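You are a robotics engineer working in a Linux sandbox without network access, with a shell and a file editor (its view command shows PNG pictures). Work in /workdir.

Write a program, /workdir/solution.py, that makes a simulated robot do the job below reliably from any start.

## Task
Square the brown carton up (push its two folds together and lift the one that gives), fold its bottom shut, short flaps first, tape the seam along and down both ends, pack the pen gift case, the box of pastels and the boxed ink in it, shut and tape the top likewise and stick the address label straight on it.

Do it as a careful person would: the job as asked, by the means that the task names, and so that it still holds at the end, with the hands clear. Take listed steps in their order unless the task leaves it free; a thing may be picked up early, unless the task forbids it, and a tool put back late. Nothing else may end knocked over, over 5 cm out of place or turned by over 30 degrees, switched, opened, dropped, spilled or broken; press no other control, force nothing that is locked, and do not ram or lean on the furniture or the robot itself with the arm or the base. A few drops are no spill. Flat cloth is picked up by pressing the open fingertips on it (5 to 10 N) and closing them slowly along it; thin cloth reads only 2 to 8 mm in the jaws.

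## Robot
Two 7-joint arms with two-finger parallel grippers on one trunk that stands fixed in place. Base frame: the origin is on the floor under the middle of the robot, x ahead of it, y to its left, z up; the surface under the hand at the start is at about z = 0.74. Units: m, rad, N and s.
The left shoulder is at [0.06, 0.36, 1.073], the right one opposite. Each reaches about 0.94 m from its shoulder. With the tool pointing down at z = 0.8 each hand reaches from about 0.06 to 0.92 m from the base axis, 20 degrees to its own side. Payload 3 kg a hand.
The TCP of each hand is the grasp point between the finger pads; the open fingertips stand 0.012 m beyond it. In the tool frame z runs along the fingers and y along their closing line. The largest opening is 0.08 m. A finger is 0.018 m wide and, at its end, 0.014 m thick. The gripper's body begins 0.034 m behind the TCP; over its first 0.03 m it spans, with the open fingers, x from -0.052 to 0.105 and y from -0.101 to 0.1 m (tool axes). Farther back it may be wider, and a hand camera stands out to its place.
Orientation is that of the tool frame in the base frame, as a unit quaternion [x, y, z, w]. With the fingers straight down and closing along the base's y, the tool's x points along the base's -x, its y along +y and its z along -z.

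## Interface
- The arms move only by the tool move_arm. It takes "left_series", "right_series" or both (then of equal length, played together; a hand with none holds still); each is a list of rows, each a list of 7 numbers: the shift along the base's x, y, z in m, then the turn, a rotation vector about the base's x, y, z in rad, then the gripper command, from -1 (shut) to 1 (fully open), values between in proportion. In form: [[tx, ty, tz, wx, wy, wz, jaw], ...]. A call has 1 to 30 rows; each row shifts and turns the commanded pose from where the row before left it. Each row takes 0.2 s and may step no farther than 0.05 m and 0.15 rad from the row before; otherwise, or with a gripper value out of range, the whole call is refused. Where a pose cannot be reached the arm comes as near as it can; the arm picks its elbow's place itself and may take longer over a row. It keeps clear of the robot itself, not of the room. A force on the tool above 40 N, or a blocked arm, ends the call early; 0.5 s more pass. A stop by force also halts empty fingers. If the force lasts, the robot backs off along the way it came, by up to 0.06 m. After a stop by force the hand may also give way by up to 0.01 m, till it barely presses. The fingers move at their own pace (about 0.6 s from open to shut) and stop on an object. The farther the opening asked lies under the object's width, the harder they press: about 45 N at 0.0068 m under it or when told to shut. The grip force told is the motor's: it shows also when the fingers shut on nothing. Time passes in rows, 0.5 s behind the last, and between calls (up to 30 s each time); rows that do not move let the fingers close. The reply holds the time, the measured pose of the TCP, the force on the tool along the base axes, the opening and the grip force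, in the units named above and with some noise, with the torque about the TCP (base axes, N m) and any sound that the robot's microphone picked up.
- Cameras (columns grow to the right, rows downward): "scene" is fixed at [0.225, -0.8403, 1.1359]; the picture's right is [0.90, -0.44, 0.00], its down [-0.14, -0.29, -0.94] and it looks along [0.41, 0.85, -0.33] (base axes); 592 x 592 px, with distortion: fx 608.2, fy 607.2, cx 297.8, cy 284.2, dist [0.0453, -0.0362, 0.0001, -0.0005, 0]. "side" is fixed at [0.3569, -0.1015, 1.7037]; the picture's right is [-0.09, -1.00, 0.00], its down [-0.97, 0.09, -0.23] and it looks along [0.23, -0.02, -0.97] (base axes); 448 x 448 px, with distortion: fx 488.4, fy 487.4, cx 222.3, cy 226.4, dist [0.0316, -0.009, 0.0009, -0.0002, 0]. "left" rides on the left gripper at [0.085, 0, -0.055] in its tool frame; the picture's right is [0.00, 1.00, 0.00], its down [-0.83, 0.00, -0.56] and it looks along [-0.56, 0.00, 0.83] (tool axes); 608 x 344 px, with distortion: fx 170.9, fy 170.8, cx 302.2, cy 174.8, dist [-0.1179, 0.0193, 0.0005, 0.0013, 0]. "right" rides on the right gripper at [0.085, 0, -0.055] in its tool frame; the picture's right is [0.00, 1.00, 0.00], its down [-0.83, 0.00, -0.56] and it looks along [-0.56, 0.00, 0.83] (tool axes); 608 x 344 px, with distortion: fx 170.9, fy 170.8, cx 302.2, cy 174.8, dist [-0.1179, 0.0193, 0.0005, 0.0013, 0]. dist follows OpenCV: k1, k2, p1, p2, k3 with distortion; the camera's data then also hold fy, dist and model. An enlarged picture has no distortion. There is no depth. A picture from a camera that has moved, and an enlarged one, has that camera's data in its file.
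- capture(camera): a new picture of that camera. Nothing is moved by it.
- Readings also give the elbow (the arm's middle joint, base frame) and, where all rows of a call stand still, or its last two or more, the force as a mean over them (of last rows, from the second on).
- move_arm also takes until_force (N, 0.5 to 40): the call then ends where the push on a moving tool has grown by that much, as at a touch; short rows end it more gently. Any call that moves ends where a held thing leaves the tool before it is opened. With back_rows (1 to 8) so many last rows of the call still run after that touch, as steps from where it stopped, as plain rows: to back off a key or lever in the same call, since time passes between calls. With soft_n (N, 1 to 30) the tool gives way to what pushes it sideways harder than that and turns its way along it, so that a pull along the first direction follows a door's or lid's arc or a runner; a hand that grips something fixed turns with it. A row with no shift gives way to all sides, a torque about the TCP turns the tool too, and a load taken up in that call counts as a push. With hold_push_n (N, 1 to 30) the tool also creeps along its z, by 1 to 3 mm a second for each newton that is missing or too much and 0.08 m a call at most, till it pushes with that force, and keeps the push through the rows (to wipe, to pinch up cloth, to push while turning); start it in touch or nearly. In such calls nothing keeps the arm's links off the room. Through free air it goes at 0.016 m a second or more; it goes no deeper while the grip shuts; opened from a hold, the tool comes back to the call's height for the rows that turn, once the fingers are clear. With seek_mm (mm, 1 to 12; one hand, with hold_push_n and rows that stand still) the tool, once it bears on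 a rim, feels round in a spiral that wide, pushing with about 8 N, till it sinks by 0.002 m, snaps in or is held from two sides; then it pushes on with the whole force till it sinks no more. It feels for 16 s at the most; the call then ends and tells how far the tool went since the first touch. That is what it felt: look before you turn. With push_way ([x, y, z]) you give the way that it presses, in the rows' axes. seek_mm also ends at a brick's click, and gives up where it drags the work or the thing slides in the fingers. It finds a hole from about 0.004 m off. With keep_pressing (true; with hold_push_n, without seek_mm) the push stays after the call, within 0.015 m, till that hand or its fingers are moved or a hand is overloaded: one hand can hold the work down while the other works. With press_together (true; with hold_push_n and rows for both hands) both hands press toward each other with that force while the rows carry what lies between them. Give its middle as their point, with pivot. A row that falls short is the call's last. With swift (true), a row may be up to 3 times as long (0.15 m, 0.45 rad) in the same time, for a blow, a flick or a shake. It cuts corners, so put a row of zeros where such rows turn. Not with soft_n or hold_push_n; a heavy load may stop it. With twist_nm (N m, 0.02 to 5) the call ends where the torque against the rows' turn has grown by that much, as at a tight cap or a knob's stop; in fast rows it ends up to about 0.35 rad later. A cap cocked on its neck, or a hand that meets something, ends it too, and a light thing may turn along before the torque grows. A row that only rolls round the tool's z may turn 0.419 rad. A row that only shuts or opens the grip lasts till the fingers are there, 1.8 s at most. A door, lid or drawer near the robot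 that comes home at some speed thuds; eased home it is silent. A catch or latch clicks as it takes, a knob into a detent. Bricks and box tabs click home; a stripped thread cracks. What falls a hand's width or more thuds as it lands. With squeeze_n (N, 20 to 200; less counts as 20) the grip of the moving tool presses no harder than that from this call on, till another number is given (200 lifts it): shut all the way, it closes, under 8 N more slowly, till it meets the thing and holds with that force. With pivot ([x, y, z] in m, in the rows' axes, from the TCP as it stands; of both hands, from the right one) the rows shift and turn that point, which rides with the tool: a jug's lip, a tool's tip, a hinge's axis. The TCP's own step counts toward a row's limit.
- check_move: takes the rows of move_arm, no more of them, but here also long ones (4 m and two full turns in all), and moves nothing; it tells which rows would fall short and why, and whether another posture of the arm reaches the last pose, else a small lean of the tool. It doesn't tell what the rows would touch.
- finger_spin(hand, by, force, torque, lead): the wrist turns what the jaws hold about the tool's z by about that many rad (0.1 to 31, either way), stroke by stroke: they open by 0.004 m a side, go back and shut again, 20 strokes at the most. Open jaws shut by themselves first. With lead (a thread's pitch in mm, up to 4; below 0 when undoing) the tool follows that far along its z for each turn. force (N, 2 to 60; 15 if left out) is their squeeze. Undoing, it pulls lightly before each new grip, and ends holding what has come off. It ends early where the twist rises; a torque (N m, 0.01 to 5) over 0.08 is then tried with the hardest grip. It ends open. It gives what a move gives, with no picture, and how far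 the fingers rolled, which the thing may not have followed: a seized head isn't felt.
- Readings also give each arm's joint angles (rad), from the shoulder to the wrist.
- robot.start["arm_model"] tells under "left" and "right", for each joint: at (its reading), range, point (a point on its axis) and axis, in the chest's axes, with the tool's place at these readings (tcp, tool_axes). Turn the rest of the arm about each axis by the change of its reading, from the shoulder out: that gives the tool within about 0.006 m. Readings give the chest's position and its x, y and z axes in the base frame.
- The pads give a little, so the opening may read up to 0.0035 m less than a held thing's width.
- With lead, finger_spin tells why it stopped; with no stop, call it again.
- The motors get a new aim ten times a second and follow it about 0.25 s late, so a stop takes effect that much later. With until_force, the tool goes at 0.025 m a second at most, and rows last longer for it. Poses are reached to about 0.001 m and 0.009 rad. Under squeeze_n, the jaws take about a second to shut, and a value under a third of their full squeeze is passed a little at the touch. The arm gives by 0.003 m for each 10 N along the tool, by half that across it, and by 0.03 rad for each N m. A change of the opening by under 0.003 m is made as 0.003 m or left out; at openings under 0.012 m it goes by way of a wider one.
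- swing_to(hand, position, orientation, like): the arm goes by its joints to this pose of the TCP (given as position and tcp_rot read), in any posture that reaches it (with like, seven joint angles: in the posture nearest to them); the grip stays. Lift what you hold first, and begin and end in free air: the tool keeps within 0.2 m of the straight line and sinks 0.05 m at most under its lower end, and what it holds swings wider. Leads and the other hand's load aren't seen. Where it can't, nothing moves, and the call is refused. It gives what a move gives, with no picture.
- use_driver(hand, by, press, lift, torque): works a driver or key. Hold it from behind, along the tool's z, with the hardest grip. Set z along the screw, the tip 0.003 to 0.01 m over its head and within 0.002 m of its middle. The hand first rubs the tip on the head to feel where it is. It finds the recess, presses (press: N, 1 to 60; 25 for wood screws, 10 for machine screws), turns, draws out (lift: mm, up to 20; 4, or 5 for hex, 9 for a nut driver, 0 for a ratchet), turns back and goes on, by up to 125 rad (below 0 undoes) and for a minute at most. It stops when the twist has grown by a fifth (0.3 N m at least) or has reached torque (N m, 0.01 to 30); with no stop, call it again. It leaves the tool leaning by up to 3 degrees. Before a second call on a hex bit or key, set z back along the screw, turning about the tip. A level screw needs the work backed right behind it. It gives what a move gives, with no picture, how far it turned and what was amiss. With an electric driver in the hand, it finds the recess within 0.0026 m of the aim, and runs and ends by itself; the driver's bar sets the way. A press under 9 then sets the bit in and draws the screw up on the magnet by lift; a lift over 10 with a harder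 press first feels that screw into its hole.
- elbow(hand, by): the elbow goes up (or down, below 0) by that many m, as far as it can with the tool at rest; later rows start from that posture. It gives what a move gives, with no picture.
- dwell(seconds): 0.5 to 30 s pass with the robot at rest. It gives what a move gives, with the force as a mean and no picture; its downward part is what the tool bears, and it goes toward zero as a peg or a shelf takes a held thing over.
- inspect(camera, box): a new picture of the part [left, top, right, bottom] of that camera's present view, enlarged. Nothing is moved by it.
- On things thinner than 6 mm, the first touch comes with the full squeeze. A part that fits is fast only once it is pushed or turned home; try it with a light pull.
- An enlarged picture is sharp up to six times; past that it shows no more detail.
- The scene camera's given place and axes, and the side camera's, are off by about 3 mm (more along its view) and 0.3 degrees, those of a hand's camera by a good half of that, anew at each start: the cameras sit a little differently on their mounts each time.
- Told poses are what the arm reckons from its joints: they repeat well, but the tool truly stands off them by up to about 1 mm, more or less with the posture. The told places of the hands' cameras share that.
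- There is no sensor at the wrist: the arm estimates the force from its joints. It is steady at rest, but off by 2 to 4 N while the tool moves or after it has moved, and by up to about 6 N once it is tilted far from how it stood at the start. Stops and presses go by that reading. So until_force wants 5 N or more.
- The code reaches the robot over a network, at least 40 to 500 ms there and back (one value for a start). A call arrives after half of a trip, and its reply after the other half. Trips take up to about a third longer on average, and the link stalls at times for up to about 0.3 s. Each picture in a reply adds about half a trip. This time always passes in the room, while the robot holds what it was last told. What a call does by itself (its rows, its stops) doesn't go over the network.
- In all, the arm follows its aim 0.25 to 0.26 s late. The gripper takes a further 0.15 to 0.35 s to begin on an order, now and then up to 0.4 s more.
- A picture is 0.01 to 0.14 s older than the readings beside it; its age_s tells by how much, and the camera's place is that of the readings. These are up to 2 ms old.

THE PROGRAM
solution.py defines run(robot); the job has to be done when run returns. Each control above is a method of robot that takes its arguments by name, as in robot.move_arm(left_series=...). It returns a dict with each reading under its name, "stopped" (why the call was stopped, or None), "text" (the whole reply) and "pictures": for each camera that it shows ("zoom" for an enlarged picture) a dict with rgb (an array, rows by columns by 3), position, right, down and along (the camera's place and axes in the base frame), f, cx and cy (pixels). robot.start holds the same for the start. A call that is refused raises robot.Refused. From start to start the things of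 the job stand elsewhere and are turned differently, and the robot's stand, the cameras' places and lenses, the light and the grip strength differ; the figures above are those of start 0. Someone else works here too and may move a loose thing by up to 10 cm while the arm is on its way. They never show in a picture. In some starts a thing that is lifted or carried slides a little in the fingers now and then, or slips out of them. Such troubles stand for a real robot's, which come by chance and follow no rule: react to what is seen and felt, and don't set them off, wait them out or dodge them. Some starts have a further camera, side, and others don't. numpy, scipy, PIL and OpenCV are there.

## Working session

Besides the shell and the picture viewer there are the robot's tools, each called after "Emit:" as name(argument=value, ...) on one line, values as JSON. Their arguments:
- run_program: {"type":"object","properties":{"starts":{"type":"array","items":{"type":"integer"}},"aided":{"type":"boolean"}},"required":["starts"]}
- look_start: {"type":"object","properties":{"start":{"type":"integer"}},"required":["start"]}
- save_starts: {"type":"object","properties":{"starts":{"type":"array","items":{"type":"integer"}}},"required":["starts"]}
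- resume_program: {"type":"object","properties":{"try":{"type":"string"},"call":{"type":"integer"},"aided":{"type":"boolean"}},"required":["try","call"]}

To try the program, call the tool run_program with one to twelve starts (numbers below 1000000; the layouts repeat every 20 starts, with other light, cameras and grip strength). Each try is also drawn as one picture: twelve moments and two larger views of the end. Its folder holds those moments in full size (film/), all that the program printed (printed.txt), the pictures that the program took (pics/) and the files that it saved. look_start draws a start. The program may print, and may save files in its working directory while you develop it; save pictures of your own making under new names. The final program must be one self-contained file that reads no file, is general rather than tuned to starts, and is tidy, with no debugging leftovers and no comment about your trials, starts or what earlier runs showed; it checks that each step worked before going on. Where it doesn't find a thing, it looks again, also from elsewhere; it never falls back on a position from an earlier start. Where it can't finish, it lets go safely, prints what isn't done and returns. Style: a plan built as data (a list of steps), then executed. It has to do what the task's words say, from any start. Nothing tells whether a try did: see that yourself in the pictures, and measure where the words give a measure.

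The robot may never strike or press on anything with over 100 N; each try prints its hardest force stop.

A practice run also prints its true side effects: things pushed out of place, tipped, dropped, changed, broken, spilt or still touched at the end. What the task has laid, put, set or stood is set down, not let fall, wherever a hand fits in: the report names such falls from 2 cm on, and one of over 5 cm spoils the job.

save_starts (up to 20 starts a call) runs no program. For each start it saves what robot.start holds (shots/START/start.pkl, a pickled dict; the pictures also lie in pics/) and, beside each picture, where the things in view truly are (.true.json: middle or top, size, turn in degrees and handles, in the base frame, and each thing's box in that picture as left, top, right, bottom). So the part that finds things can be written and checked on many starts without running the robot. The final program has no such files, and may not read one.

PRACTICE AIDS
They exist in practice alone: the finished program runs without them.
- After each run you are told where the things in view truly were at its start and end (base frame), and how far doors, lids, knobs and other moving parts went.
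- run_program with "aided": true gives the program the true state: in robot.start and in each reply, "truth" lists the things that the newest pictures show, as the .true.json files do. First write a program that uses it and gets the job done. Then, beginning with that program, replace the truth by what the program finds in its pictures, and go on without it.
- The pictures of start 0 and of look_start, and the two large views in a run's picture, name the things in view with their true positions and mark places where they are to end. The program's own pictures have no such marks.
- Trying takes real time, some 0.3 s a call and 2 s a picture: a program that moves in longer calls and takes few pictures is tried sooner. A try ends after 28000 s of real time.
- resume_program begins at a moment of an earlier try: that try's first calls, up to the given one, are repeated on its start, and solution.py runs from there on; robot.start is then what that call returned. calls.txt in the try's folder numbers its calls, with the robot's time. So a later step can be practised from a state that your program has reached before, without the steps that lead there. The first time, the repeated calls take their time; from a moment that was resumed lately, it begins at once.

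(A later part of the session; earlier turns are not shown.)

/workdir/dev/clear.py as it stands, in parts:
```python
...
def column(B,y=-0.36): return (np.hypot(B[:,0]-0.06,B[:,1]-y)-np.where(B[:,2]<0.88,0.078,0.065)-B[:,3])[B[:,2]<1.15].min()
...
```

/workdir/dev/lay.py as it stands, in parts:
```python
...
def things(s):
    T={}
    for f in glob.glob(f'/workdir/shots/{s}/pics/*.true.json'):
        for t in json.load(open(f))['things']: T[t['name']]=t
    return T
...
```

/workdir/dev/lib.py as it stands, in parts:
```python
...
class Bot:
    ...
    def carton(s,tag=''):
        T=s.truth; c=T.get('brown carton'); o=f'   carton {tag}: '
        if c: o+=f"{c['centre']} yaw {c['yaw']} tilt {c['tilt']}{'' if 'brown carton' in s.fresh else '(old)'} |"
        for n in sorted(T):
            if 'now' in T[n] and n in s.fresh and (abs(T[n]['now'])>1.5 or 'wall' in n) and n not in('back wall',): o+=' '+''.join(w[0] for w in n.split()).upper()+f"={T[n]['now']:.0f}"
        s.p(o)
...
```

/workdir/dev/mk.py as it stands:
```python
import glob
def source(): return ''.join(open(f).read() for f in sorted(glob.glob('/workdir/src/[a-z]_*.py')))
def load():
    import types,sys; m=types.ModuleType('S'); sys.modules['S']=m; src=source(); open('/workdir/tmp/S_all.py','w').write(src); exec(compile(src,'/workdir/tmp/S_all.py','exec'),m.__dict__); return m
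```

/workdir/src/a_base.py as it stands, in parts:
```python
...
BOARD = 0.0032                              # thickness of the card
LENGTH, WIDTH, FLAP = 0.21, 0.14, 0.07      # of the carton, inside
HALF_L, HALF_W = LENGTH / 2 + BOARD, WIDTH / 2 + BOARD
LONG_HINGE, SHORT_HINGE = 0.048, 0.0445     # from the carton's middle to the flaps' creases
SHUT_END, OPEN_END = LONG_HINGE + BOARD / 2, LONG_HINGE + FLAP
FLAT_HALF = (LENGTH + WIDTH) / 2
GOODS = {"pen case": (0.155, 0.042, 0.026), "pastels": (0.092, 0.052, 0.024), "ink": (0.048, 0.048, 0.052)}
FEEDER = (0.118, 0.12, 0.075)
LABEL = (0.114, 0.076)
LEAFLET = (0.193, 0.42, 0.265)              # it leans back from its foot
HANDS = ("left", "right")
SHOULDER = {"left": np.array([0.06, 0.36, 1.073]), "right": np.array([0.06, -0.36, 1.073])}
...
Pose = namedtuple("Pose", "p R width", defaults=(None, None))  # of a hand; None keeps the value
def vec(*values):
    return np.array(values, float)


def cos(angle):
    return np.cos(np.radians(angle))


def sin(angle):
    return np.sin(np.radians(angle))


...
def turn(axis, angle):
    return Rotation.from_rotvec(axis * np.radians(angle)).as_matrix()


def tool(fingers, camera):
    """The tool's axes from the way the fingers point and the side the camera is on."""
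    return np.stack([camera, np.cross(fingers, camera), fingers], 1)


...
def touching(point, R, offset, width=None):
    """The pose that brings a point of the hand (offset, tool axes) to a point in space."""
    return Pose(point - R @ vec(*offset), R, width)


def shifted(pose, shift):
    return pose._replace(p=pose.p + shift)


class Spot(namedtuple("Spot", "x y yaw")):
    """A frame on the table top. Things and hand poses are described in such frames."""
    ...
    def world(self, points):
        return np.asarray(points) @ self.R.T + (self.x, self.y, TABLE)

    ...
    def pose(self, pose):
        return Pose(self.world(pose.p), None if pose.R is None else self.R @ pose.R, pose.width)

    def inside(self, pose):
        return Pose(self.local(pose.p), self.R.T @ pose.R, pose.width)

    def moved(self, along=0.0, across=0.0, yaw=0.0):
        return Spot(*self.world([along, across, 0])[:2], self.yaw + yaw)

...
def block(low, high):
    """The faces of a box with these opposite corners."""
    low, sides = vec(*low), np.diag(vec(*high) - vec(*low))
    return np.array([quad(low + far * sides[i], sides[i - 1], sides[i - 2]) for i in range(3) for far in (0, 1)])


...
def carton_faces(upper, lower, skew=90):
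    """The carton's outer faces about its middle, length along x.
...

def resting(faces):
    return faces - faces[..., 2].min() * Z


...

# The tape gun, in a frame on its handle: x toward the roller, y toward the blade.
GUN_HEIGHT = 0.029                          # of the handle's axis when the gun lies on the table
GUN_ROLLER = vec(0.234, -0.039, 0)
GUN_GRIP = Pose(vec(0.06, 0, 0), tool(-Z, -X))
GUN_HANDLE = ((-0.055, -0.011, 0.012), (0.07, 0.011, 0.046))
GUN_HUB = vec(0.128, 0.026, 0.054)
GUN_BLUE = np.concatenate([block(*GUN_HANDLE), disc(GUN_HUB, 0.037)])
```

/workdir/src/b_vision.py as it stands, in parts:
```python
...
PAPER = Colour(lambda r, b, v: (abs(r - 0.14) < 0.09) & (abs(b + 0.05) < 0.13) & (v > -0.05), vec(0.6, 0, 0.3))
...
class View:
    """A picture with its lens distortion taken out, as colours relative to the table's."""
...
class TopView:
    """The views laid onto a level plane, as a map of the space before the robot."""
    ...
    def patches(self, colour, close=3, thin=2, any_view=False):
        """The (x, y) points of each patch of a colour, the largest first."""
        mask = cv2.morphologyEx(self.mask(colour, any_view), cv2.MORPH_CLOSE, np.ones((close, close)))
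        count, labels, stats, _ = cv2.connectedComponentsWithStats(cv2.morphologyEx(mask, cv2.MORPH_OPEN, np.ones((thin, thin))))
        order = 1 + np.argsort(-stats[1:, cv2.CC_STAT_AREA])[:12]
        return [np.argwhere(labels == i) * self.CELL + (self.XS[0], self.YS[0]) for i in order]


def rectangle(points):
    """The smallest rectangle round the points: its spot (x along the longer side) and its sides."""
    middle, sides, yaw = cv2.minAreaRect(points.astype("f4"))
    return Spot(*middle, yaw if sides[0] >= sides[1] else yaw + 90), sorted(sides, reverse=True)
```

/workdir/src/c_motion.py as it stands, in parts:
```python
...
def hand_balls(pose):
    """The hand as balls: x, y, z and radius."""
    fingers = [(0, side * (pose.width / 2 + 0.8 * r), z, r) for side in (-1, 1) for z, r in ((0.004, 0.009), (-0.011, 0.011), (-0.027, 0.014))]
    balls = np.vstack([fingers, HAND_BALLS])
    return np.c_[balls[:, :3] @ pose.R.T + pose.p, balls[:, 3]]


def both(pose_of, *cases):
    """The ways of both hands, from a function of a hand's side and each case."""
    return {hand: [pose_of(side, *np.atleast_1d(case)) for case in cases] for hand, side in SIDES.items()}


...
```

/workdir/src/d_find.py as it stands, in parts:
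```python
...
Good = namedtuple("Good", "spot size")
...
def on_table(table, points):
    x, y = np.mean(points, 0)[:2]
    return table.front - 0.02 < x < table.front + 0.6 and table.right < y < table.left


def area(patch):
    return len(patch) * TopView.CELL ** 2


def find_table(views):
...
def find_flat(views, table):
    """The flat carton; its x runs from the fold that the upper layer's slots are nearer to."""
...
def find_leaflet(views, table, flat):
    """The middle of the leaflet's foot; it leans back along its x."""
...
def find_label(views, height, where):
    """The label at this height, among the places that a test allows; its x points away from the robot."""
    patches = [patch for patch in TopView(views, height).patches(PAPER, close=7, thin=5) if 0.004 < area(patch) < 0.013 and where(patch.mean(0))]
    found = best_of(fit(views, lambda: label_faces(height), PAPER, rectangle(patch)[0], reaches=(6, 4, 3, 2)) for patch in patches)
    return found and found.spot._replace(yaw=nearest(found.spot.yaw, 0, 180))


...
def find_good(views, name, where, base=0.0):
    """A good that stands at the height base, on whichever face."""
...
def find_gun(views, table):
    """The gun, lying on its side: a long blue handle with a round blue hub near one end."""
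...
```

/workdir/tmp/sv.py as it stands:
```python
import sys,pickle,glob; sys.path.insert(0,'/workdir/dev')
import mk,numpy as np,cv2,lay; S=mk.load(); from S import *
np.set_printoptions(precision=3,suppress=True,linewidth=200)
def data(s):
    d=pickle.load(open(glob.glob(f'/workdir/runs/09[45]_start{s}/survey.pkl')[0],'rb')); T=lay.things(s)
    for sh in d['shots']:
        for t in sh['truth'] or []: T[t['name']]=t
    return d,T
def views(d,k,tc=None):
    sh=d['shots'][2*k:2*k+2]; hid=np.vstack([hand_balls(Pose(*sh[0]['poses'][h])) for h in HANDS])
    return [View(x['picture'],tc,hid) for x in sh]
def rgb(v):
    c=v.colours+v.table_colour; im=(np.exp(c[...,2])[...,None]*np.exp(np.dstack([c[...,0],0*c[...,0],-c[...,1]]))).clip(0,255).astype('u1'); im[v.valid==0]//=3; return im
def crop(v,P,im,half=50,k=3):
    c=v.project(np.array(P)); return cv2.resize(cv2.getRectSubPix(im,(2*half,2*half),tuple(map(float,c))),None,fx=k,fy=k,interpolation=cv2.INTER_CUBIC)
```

View /workdir/tmp/v.png

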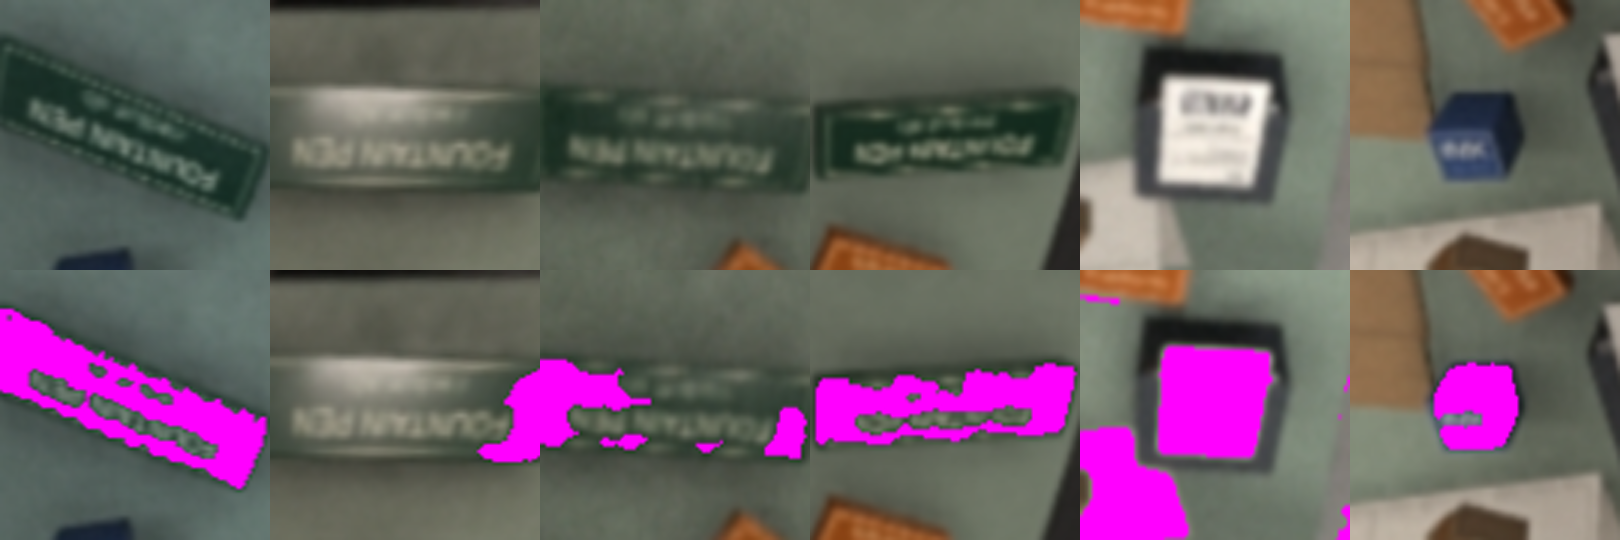

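```bash
cd /workdir; python3 - <<'E'
p='/workdir/src/a_base.py'; s=open(p).read()
a=s.index('def resting(faces)'); b=s.index('# The tape gun, in a frame')
s=s[:a]+'''def depth(faces):
    return -faces[..., 2].min()


def resting(faces):
    return faces + depth(faces) * Z


OPEN, SHUT = (0, 0, 0, 0), (90, 90, 90, 90)
SPLAYED = (-80, -80, 0, 0)
FLAT_FACES = block((-FLAT_HALF - 0.001, -OPEN_END, 0.001), (FLAT_HALF + 0.001, OPEN_END, 0.008))


class Shape(namedtuple("Shape", "attitude upper lower")):
    """How the squared carton stands, and the angles of its flaps."""

    def centred(self, skew=90):
        return carton_faces(self.upper, self.lower, skew) @ self.attitude.T

    def faces(self, skew=90):
        return resting(self.centred(skew))

    @property
    def middle(self):
        return depth(self.centred())

    def flaps(self, long, short):
        return self._replace(upper=(long, long, short, short))


LYING = Shape(turn(X, 90), OPEN, OPEN)
BOTTOM_UP = Shape(np.eye(3), OPEN, OPEN)
ON_END = Shape(turn(Y, 90), SHUT, OPEN)
UPRIGHT = Shape(np.eye(3), OPEN, SHUT)

'''+s[b:]
s=s.replace('''GUN_HANDLE = ((-0.055, -0.011, 0.012), (0.07, 0.011, 0.046))
GUN_HUB = vec(0.128, 0.026, 0.054)''','''GUN_HANDLE = ((-0.056, -0.011, 0.017), (0.071, 0.011, 0.044))
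GUN_HUB = vec(0.1305, 0.026, 0.0535)''')
s+='''GUN_BALLS = np.array([*[(x, 0, 0, 0.018) for x in np.linspace(-0.042, 0.07, 5)], (0.13, 0.026, 0, 0.056),
                      (0.19, -0.005, 0, 0.028), (0.234, -0.039, 0.012, 0.015), (0.234, -0.039, -0.012, 0.015)])
'''
open(p,'w').write(s)
p='/workdir/src/d_find.py'; s=open(p).read()
s=s.replace('''    patches = [patch for patch in TopView(views, height).patches(PAPER, close=7, thin=5) if 0.004 < area(patch) < 0.013 and where(patch.mean(0))]
''','''    patches = [patch for view in views for patch in TopView([view], height).patches(PAPER, thin=3)
               if np.allclose(rectangle(patch)[1], LABEL, atol=0.03) and where(patch.mean(0))]
''')
open(p,'w').write(s)
E
cat > src/e_poses.py <<'E'


# ---------------------------------------------------------------- hand poses

TIP = (0, 0, 0.012)

# Squaring, in a frame at the fold that stays down, x along the carton.
SQUARING_YAW = -90
SLIDE = 0.11                                # how far the carton is slid along while it rises


def leaned(lean, camera):
    return turn(Y, -lean) @ tool(-Z, camera)


def beside_fold(side, gap, height):
    """Fingers on end beside one of the flat carton's two folds."""
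    return touching(vec(FLAT_HALF + side * (FLAT_HALF + gap), 0, height), leaned(9.5 + side / 2, side * X), TIP, 0.05)


def arc(angle):
    return WIDTH * vec(cos(angle), 0, sin(angle))


def slid(angle):
    return np.interp(angle, (44, 64), (0, SLIDE))


def rising_fold(angle):
    return vec(slid(angle) + LENGTH, 0, 2 * BOARD) + arc(angle)


def fold_on_fingers(angle, along=0.0, up=0.0):
    """The right fingers' flanks against the rising fold."""
    return touching(rising_fold(angle) + vec(along, 0, up), leaned(np.interp(angle, (40, 85), (10, 35)), X), (-0.0105, 0, -0.018), 0.05)


def fold_under_hand(angle, along=0.0, up=0.0):
    """The right hand's heel on the top wall, with its fingers behind the fold."""
    return touching(rising_fold(angle) + vec(along - 0.0545, 0, up), leaned(np.interp(angle, (104, 135), (35, 56)), X), (-0.052, 0, -0.05), 0.05)


def backstop(angle, point):
    """The left fingers behind the other fold, which lean away as the wall rises."""
    way = vec(slid(angle), 0, np.interp(angle, (32, 44, 60, 76), (0, 0.003, 0.004, 0.012)))
    return touching(point + way, leaned(np.interp(angle, (44, 60, 76), (9, 14, 34)), -X), (-0.008, 0, 0.009), 0.05)


# All further poses are in a frame under the carton's middle, x along the carton.
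Quarter = namedtuple("Quarter", "before after axis angle grip roll tilt")   # a quarter turn between both hands
STAND_UP = Quarter(LYING, BOTTOM_UP, X, -90, vec(0, -0.018, 0.04), 20, 0)
TIP_OVER = Quarter(BOTTOM_UP.flaps(90, 90), ON_END, Y, 90, vec(-0.02, 0, 0.01), -45, 0)
SET_UPRIGHT = Quarter(ON_END, UPRIGHT, Y, 90, vec(-0.034, 0, 0.018), -90, 8)


def clamp(side, quarter, gap, share=0.0, lift=0.0):
    """Fingertips on two opposite walls, at a share of the quarter turn."""
    Q, out, tilt = turn(quarter.axis, share * quarter.angle), side * quarter.axis, share * quarter.tilt
    camera = Q @ turn(quarter.axis, quarter.roll) @ Z
    point = (depth(quarter.before.centred() @ Q.T) + lift) * Z + Q @ quarter.grip + (quarter.axis @ (HALF_L, HALF_W, 0) + gap) * out
    return touching(point, tool(-cos(tilt) * out - sin(tilt) * camera, cos(tilt) * camera - sin(tilt) * out), (0.008, 0, 0.0115), 0.035)


def level_lookout(side, quarter):
    out = side * quarter.axis
    return Pose((quarter.axis @ (HALF_L, HALF_W, 0) + 0.07) * out + 0.3 * Z, tool(-out, Z), 0.08)


def flap_point(hinge, angle, radius, thickness):
    """(outward, up) of a point on a flap, from its wall's line and the carton's middle."""
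    return thickness * cos(angle) - radius * sin(angle), hinge + radius * cos(angle) + thickness * sin(angle)


def on_short_flap(side, shape, angle, up=0.0):
    """One finger behind a short flap, the other outside the carton."""
    out, height = flap_point(SHORT_HINGE, angle, np.interp(angle, (0, 90, 135), (0.06, 0.043, 0.038)), 0.0096)
    width = np.interp(angle, (10, 65), (0.014, 0.08))
    point = vec(side * (HALF_L - BOARD / 2 + out), -0.035 if shape.lower == OPEN else -0.01, shape.middle + height + up)
    R = leaned((side > 0) * np.interp(angle, (10, 70), (8, 4)), -Y)
    return touching(point, R, (0, -side * np.sign(R[0, 1]) * (width / 2 + 0.007), 0.005), width)


def on_long_flap(side, shape, angle, up=0.0, away=0.0, inside=False):
    """Both fingers on the outside of a long flap, or on its inside."""
    face = -1 if inside else 1
    out, height = flap_point(LONG_HINGE, angle, np.interp(-angle if inside else angle, (-80, -50, 0, 90), (0.058, 0.056, 0.056, 0.046)), 0.0076 * face)
    lean = 20 if inside else np.interp(angle, (-45, -15), (42, 22))
    point = vec(side * 0.04, side * (HALF_W - BOARD / 2 + out + away), shape.middle + height + up)
    return touching(point, turn(X, -side * lean) @ tool(-Z, side * Y), (-0.003 * face, 0, 0.0055), 0.08)


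def astride_flaps(shape, angle, along, up=0.0):
    """One of the left fingers on each long flap."""
    out, height = flap_point(LONG_HINGE, angle, 0.052, BOARD / 2)
    width = min(2 * (HALF_W - BOARD / 2 + out), 0.08) if along > 0 else 0.06
    return touching(vec(along, 0, shape.middle + height + up), leaned(-8 if along > 0 else 10, X), TIP, width)


def pinching_flap(up=0.0, width=0.05):
    return Pose(vec(0, HALF_W - BOARD / 2, 2 * OPEN_END - 0.018 + up), tool(-Z, X), width)


def gun_at(shape, along, up, lean, aside=0.0, roller=GUN_ROLLER):
    """The right hand's pose that has the gun's roller there, from the middle of the carton's top."""
    toward_roller, toward_blade = vec(-sin(lean), 0, -cos(lean)), vec(-cos(lean), 0, sin(lean))
    R = np.stack([toward_roller, toward_blade, np.cross(toward_roller, toward_blade)], 1)
    return Pose(vec(along, aside, shape.middle + SHUT_END + up) + R @ (GUN_GRIP.p - roller), R @ GUN_GRIP.R, 0.0)


def gun_balls(pose):
    R = pose.R @ GUN_GRIP.R.T
    return np.c_[pose.p + (GUN_BALLS[:, :3] - GUN_GRIP.p) @ R.T, GUN_BALLS[:, 3]]


def on_gun(up=0.0, width=0.055):
    """In the frame of the lying gun."""
    return Pose(GUN_GRIP.p + (GUN_HEIGHT + up) * Z, GUN_GRIP.R, width)


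def label_hand(point, way, width):
    """The left fingers one over the other, slanting down along a way."""
    return Pose(point, tool(cos(41) * way - sin(41) * Z, np.cross(Z, way)), width)


# Packing. A good is taken near its end, slantwise, so that its other end hangs low in the carton.
Packing = namedtuple("Packing", "end above pitch place yaw")
PACKING = {"pen case": Packing(0.066, 0.004, 13, vec(-0.047, 0.021, 0.069), 10),
           "pastels": Packing(0.036, 0.004, 25, vec(0.045, -0.017, 0.069), -170),
           "ink": Packing(0.0, -0.006, 0, vec(-0.003, -0.016, 0.078), 0)}


def on_good(name, size, packing):
    """In the good's frame; to pack it, or just to move it."""
    end, above, pitch = PACKING[name][:3] if packing else (0.0, -min(0.012, size[2] / 2 - 0.002), 0)
    return Pose(vec(-end, 0, size[2] + above), leaned(pitch, X), min(size[1] + 0.022, 0.08))
E
cat > src/f_room.py <<'E'


# ---------------------------------------------------------------- room to work

Solid = namedtuple("Solid", "middle R half")
MARGIN = 0.012


def solid(spot, low, high, lean=0.0):
    R = spot.R @ turn(Y, lean)
    return Solid(spot.world([0, 0, 0]) + R @ (vec(*low) + high) / 2, R, (vec(*high) - low) / 2)


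def good_solids(good):
    return [solid(good.spot, vec(*good.size) * (-0.5, -0.5, 0), vec(*good.size) * (0.5, 0.5, 1))]


def gun_solids(spot):
    return [solid(spot, (-0.058, -0.012, 0), (0.075, 0.05, 0.046)), solid(spot, (0.075, -0.032, 0), (0.185, 0.082, 0.058)),
            solid(spot, (0.185, -0.055, 0), (0.25, 0.01, 0.058))]


def placed(spot, balls):
    return np.c_[spot.world(balls[:, :3]), balls[:, 3]]


def clearance(balls, solids):
    """The least distance between balls and solids; below 0 where they overlap."""
    gaps = [1.0]
    for middle, R, half in solids:
        beyond = abs((balls[:, :3] - middle) @ R) - half
        gaps.append((np.linalg.norm(np.maximum(beyond, 0), axis=1) + np.minimum(beyond.max(1), 0) - balls[:, 3]).min())
    return min(gaps)


def face_balls(faces, spacing=0.03):
    """Faces as a net of points."""
    nets = []
    for corner, next_a, _, next_b in faces:
        a, b = (np.linspace(corner * 0, end - corner, 2 + int(np.linalg.norm(end - corner) / spacing)) for end in (next_a, next_b))
        nets.append((corner + a[:, None] + b).reshape(-1, 3))
    points = np.vstack(nets)
    return np.c_[points, np.zeros(len(points))]


def reach_margin(hand, spot, poses):
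    """How far these poses are from stretching the arm, or from folding it up fully."""
    fingers = np.array([pose.R[:, 2] for pose in poses]) @ spot.R.T
    wrist = spot.world([pose.p for pose in poses]) - 0.21 * fingers - SHOULDER[hand]
    along = (wrist * fingers).sum(1)
    span = np.hypot(np.sqrt((wrist ** 2).sum(1) - along ** 2) - 0.088, along)
    return min(0.718 - span.max(), span.min() - 0.2)


class Sweep:
    """The space that a part of the job takes, in its own frame."""

    def __init__(self, left=(), right=(), faces=(), gun=()):
        self.poses = {"left": list(left), "right": [*right, *gun]}
        self.gun = np.vstack([gun_balls(pose) for pose in gun]) if gun else None
        parts = [hand_balls(pose) for poses in self.poses.values() for pose in poses] + [face_balls(part) for part in faces]
        balls = np.vstack(parts + ([self.gun] if gun else []))
        self.balls = balls[balls[:, 2] - balls[:, 3] < LEAFLET[2]]
        self.low = self.balls[self.balls[:, 2] - self.balls[:, 3] < 0.08]

    def reach(self, spot):
        return min(reach_margin(hand, spot, poses) for hand, poses in self.poses.items() if poses)


def turning_sweep(quarters):
    ways = both(clamp, *[(quarter, gap, share) for quarter in quarters for gap, share in ((0.025, 0), (0, 0), (0, 0.5), (0, 1), (0.025, 1))])
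    faces = [resting(quarter.before.centred() @ turn(quarter.axis, share * quarter.angle).T) for quarter in quarters for share in (0, 0.33, 0.67, 1)]
    return ways, faces


def squaring_sweep():
    ways, faces = turning_sweep([STAND_UP])
    along = (SLIDE + LENGTH / 2) * X
    return Sweep([beside_fold(-1, 0.016, 0.002), backstop(86, vec(0, 0, 0.006)), *[shifted(pose, along) for pose in ways["left"]]],
                 [beside_fold(1, 0.016, 0.002), fold_on_fingers(11, 0.02), *[fold_on_fingers(angle) for angle in (32, 50, 64, 86)],
                  fold_under_hand(122), *[shifted(pose, along) for pose in ways["right"]]],
                 [FLAT_FACES + FLAT_HALF * X, *[part + along for part in faces]])


def working_sweep():
    ways, faces = turning_sweep([TIP_OVER, SET_UPRIGHT])
    shapes = (BOTTOM_UP, UPRIGHT)
    for more in (both(on_short_flap, *product(shapes, (-15, 146))), both(on_long_flap, *product(shapes, (-15, 90))),
                 both(on_long_flap, (UPRIGHT, -95, 0, 0.03), (UPRIGHT, -132, 0, 0, True))):
        ways = {hand: ways[hand] + more[hand] for hand in HANDS}
    taping = ((-0.135, 0.1, -8), (-0.135, -0.05, -8), (0.1, 0.005, 50), (0.126, 0.005, 68), (0.126, -0.04, 68), (0.135, -0.043, 42))
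    return Sweep(ways["left"] + [astride_flaps(shape, 90, -0.065) for shape in shapes], ways["right"],
                 faces + [UPRIGHT._replace(upper=SPLAYED).faces()], [gun_at(shape, *place) for shape in shapes for place in taping])


class Room:
    """What stands on the table, and where the work fits in."""

    def __init__(self, table, leaflet, label):
        self.table = table
        half = vec(*FEEDER) / 2
        self.fixed = [solid(leaflet, (0, -0.26, 0), (0.15, 0.26, np.hypot(LEAFLET[0], LEAFLET[2])), np.degrees(np.arctan2(LEAFLET[0], LEAFLET[2]))),
                      solid(label.moved(0.026), half * (-1, -1, 0), half * (1, 1, 2)),
                      solid(label, (-LABEL[0] / 2, -LABEL[1] / 2, FEEDER[2] - 0.004), (0, LABEL[1] / 2, FEEDER[2] + 0.002))]
        self.loose = {}

    def others(self, name=None):
        return [part for other, parts in self.loose.items() if other != name for part in parts]

    def margin_at(self, sweep, spot):
        """The least room to spare: to the fixed things, to the arms' reach and between the gun and the right shoulder's column."""
        margin = min(clearance(placed(spot, sweep.balls), self.fixed), sweep.reach(spot) + MARGIN)
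        if sweep.gun is not None:
            gun = placed(spot, sweep.gun)
            margin = min(margin, (np.linalg.norm(gun[:, :2] - SHOULDER["right"][:2], axis=1) - gun[:, 3] - 0.072).min())
        return margin

    def best_spot(self, sweep, spots):
        """Of these spots, the one with room to spare that has the fewest loose things in the way."""
        def merit(spot):
            low = placed(spot, sweep.low)
            gaps = np.array([clearance(low, parts) for parts in self.loose.values()])
            return 10 * min(self.margin_at(sweep, spot), 0.025) - 0.03 * (gaps < MARGIN).sum() + 0.2 * np.minimum(gaps, 0.03).sum()

        return max(spots, key=merit)

    def squaring_spot(self, sweep):
        grid = product(np.arange(0.1, 0.24, 0.015), np.arange(0.18, 0.46, 0.015))
        return self.best_spot(sweep, [Spot(self.table.front + x, self.table.left - y, SQUARING_YAW) for x, y in grid])

    def working_spot(self, sweep):
        grid = product(np.arange(0.12, 0.28, 0.015), np.arange(0.28, 0.58, 0.02), (200, 205, 210, 215))
        return self.best_spot(sweep, [Spot(self.table.front + x, self.table.left - y, yaw) for x, y, yaw in grid])
E
sed -i 's/\*np.atleast_1d(case))/*case)/' src/c_motion.py
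cat > tmp/t8.py <<'E'
from sv import *
import time
def scene(s):
    if s<10: d,T=data(s); vs=views(d,0)
    else: T=lay.things(s); st=pickle.load(open(f'/workdir/shots/{s}/start.pkl','rb')); vs=[View(st['pictures'][h]) for h in HANDS]
    tb=find_table(vs); fl=find_flat(vs,tb); lf=find_leaflet(vs,tb,fl)
    t=T.get('address label'); lab=Spot(*t['centre'][:2],t['yaw']+90) if t else find_label(vs,0.075,lambda p:on_table(tb,[p]))
    t=T.get('blue tape gun'); gun=Spot(*t['handles'][0][:2],t['yaw']) if t else find_gun(vs,tb)
    goods={n:(Good(Spot(*T[k]['centre'][:2],T[k]['yaw']),GOODS[n]) if k in T else find_good(vs,n,lambda p:on_table(tb,[p]))) for n,k in(('pen case','pen gift case'),('pastels','box of pastels'),('ink','boxed ink'))}
    tb=tb._replace(left=round((tb.left-0.01)/0.05)*0.05+0.01); tb=tb._replace(right=tb.left-0.9)
    if s in(10,14): tb=tb._replace(front={10:0.315,14:0.41}[s])
    return dict(tb=tuple(tb),fl=tuple(fl),lf=tuple(lf),lab=tuple(lab),gun=gun and tuple(gun),goods={n:g and tuple(g.spot) for n,g in goods.items()})
if __name__=='__main__':
    out={s:scene(s) for s in range(20)}; pickle.dump(out,open('scenes.pkl','wb'))
    for s,c in out.items(): print(s,*[np.round(c[k],2 if k=='tb' else 3) if c[k] else None for k in('tb','lf','gun')],[n for n,g in c['goods'].items() if g is None])
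E
cd tmp; python3 t8.py
```

```text
0 [ 0.41  0.21 -0.69] [ 0.84  -0.245 -2.291] [ 0.596 -0.586  3.   ] []
1 [ 0.32  0.16 -0.74] [ 0.75  -0.298  9.09 ] [ 0.45  -0.639  4.   ] []
2 [ 0.36  0.31 -0.59] [ 0.793 -0.144 -6.843] [ 0.496 -0.41  -3.   ] []
3 [ 0.32  0.21 -0.69] [ 0.749 -0.245  6.843] [ 0.547 -0.594 11.   ] []
4 [ 0.32  0.16 -0.74] [ 0.648 -0.293  2.291] [ 0.509 -0.601  0.   ] []
5 [ 0.27  0.31 -0.59] [ 0.69  -0.143  2.291] [ 0.413 -0.454 18.   ] []
6 [ 0.41  0.21 -0.69] [ 0.853 -0.24  11.31 ] [ 0.611 -0.559 -3.   ] []
7 [ 0.27  0.26 -0.64] [ 0.691 -0.192  2.291] [ 0.39  -0.544 10.   ] []
8 [ 0.31  0.16 -0.74] [ 0.765 -0.294 -0.   ] [ 0.451 -0.602 12.   ] []
9 [ 0.36  0.21 -0.69] [ 0.786 -0.245 -0.   ] [ 0.49  -0.594 10.   ] []
10 [ 0.32  0.26 -0.64] [ 0.703 -0.194  4.574] [ 0.485 -0.559 14.134] []
11 [ 0.36  0.16 -0.74] [ 0.818 -0.292 -2.291] [ 0.524 -0.605 -2.383] []
12 [ 0.34  0.31 -0.59] [ 0.684 -0.146 -2.291] [ 0.448 -0.503 21.943] []
13 [ 0.36  0.11 -0.79] [ 0.777 -0.344 11.31 ] [ 0.464 -0.685  5.87 ] []
14 [ 0.41  0.21 -0.69] [ 0.861 -0.238  2.291] [ 0.57 -0.56 18.  ] []
15 [ 0.32  0.16 -0.74] [ 0.702 -0.292 -0.   ] [ 0.516 -0.621  2.   ] []
16 [ 0.42  0.21 -0.69] [ 0.843 -0.242 -0.   ] [ 0.54  -0.592  9.619] []
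17 [ 0.33  0.16 -0.74] [ 0.726 -0.29  -0.   ] [ 0.386 -0.627 12.   ] []
18 [ 0.33  0.16 -0.74] [ 0.72  -0.293 -4.574] [ 0.505 -0.662 15.   ] []
19 [ 0.38  0.16 -0.74] [ 0.786 -0.293 -2.291] [ 0.486 -0.619 23.   ] []
```

```bash
cd /workdir && ls && wc -l src/*.py dev/*.py && cat dev/mk.py && cat src/a_base.py
```

```text
dev
pics
runs
shots
solution.py
src
start0
tmp
  193 src/a_base.py
  160 src/b_vision.py
  150 src/c_motion.py
  115 src/d_find.py
  135 src/e_poses.py
  133 src/f_room.py
   47 dev/arm.py
   17 dev/clear.py
   26 dev/lay.py
   95 dev/lib.py
    4 dev/mk.py
   24 dev/ortho.py
  372 dev/st.py
   17 dev/tile.py
 1488 total
import glob
def source(): return ''.join(open(f).read() for f in sorted(glob.glob('/workdir/src/[a-z]_*.py')))
def load():
    import types,sys; m=types.ModuleType('S'); sys.modules['S']=m; src=source(); open('/workdir/tmp/S_all.py','w').write(src); exec(compile(src,'/workdir/tmp/S_all.py','exec'),m.__dict__); return m
"""Square up a flat carton, fold and tape its bottom, pack it, tape its top and label it.

The job is a list of steps (PLAN, at the end of this file). Each step looks with the hand
cameras, fits a model of the thing to its outline, moves, and checks what came of it.
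Lengths are in metres and angles in degrees unless a name says otherwise.
"""
from collections import namedtuple
from itertools import product

import cv2
import numpy as np
from scipy.spatial.transform import Rotation

# ---------------------------------------------------------------- sizes

TABLE = 0.74                                # height of the table top
BOARD = 0.0032                              # thickness of the card
LENGTH, WIDTH, FLAP = 0.21, 0.14, 0.07      # of the carton, inside
HALF_L, HALF_W = LENGTH / 2 + BOARD, WIDTH / 2 + BOARD
LONG_HINGE, SHORT_HINGE = 0.048, 0.0445     # from the carton's middle to the flaps' creases
SHUT_END, OPEN_END = LONG_HINGE + BOARD / 2, LONG_HINGE + FLAP
FLAT_HALF = (LENGTH + WIDTH) / 2
GOODS = {"pen case": (0.155, 0.042, 0.026), "pastels": (0.092, 0.052, 0.024), "ink": (0.048, 0.048, 0.052)}
FEEDER = (0.118, 0.12, 0.075)
LABEL = (0.114, 0.076)
LEAFLET = (0.193, 0.42, 0.265)              # it leans back from its foot
HANDS = ("left", "right")
SHOULDER = {"left": np.array([0.06, 0.36, 1.073]), "right": np.array([0.06, -0.36, 1.073])}
X, Y, Z = np.eye(3)


class Trouble(Exception):
    """A step did not do what it should."""


# ---------------------------------------------------------------- geometry

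Pose = namedtuple("Pose", "p R width", defaults=(None, None))  # of a hand; None keeps the value


def vec(*values):
    return np.array(values, float)


def cos(angle):
    return np.cos(np.radians(angle))


def sin(angle):
    return np.sin(np.radians(angle))


def bearing(way):
    return np.degrees(np.arctan2(way[1], way[0]))


def nearest(angle, reference, period=360):
    """The equivalent of an angle that lies nearest to the reference."""
    return angle + period * round((reference - angle) / period)


def turn(axis, angle):
    return Rotation.from_rotvec(axis * np.radians(angle)).as_matrix()


def tool(fingers, camera):
    """The tool's axes from the way the fingers point and the side the camera is on."""
    return np.stack([camera, np.cross(fingers, camera), fingers], 1)


def down(camera_bearing):
    return tool(-Z, vec(cos(camera_bearing), sin(camera_bearing), 0))


def touching(point, R, offset, width=None):
    """The pose that brings a point of the hand (offset, tool axes) to a point in space."""
    return Pose(point - R @ vec(*offset), R, width)


def shifted(pose, shift):
    return pose._replace(p=pose.p + shift)


class Spot(namedtuple("Spot", "x y yaw")):
    """A frame on the table top. Things and hand poses are described in such frames."""

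    @property
    def R(self):
        return turn(Z, self.yaw)

    def world(self, points):
        return np.asarray(points) @ self.R.T + (self.x, self.y, TABLE)

    def local(self, points):
        return (np.asarray(points) - (self.x, self.y, TABLE)) @ self.R

    def pose(self, pose):
        return Pose(self.world(pose.p), None if pose.R is None else self.R @ pose.R, pose.width)

    def inside(self, pose):
        return Pose(self.local(pose.p), self.R.T @ pose.R, pose.width)

    def moved(self, along=0.0, across=0.0, yaw=0.0):
        return Spot(*self.world([along, across, 0])[:2], self.yaw + yaw)

    def toward(self, other, share):
        return Spot(*(np.array(self) + share * (np.array(other) - np.array(self))))

    def distance(self, other):
        return np.hypot(self.x - other.x, self.y - other.y)


def quad(corner, side_a, side_b):
    return np.array([corner, corner + side_a, corner + side_a + side_b, corner + side_b])


def block(low, high):
    """The faces of a box with these opposite corners."""
    low, sides = vec(*low), np.diag(vec(*high) - vec(*low))
    return np.array([quad(low + far * sides[i], sides[i - 1], sides[i - 2]) for i in range(3) for far in (0, 1)])


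def standing(size):
    return block((-size[0] / 2, -size[1] / 2, 0), (size[0] / 2, size[1] / 2, size[2]))


def disc(middle, radius):
    rim = [vec(*middle) + radius * vec(cos(a), sin(a), 0) for a in np.arange(0, 361, 22.5)]
    return np.array([[vec(*middle), *rim[i:i + 3]] for i in range(0, 16, 2)])


def carton_faces(upper, lower, skew=90):
    """The carton's outer faces about its middle, length along x.

    upper and lower give the flaps' angles (0 open, 90 shut) on the walls at -y, +y, -x and +x.
    """
    across, outward = vec(cos(skew), sin(skew), 0), vec(sin(skew), -cos(skew), 0)
    walls = [(-WIDTH / 2 * across, -Y, X * LENGTH, LONG_HINGE), (WIDTH / 2 * across, Y, X * LENGTH, LONG_HINGE),
             (-LENGTH / 2 * X, -outward, across * WIDTH, SHORT_HINGE), (LENGTH / 2 * X, outward, across * WIDTH, SHORT_HINGE)]
    faces = []
    for (middle, out, side, hinge), *angles in zip(walls, upper, lower):
        whole = side * (1 + 2 * BOARD / np.linalg.norm(side))
        faces.append(quad(middle + BOARD * out - whole / 2 - LONG_HINGE * Z, whole, 2 * LONG_HINGE * Z))
        for end, angle in zip((Z, -Z), angles):
            crease = middle + hinge * end + BOARD / 2 * (out + cos(angle) * out + sin(angle) * end)
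            faces.append(quad(crease - side / 2, side, FLAP * (cos(angle) * end - sin(angle) * out)))
    return np.array(faces)


def depth(faces):
    return -faces[..., 2].min()


def resting(faces):
    return faces + depth(faces) * Z


OPEN, SHUT = (0, 0, 0, 0), (90, 90, 90, 90)
SPLAYED = (-80, -80, 0, 0)
FLAT_FACES = block((-FLAT_HALF - 0.001, -OPEN_END, 0.001), (FLAT_HALF + 0.001, OPEN_END, 0.008))


class Shape(namedtuple("Shape", "attitude upper lower")):
    """How the squared carton stands, and the angles of its flaps."""

    def centred(self, skew=90):
        return carton_faces(self.upper, self.lower, skew) @ self.attitude.T

    def faces(self, skew=90):
        return resting(self.centred(skew))

    @property
    def middle(self):
        return depth(self.centred())

    def flaps(self, long, short):
        return self._replace(upper=(long, long, short, short))


LYING = Shape(turn(X, 90), OPEN, OPEN)
BOTTOM_UP = Shape(np.eye(3), OPEN, OPEN)
ON_END = Shape(turn(Y, 90), SHUT, OPEN)
UPRIGHT = Shape(np.eye(3), OPEN, SHUT)

# The tape gun, in a frame on its handle: x toward the roller, y toward the blade.
GUN_HEIGHT = 0.029                          # of the handle's axis when the gun lies on the table
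GUN_ROLLER = vec(0.234, -0.039, 0)
GUN_GRIP = Pose(vec(0.06, 0, 0), tool(-Z, -X))
GUN_HANDLE = ((-0.056, -0.011, 0.017), (0.071, 0.011, 0.044))
GUN_HUB = vec(0.1305, 0.026, 0.0535)
GUN_BLUE = np.concatenate([block(*GUN_HANDLE), disc(GUN_HUB, 0.037)])
GUN_BALLS = np.array([*[(x, 0, 0, 0.018) for x in np.linspace(-0.042, 0.07, 5)], (0.13, 0.026, 0, 0.056),
                      (0.19, -0.005, 0, 0.028), (0.234, -0.039, 0.012, 0.015), (0.234, -0.039, -0.012, 0.015)])
```

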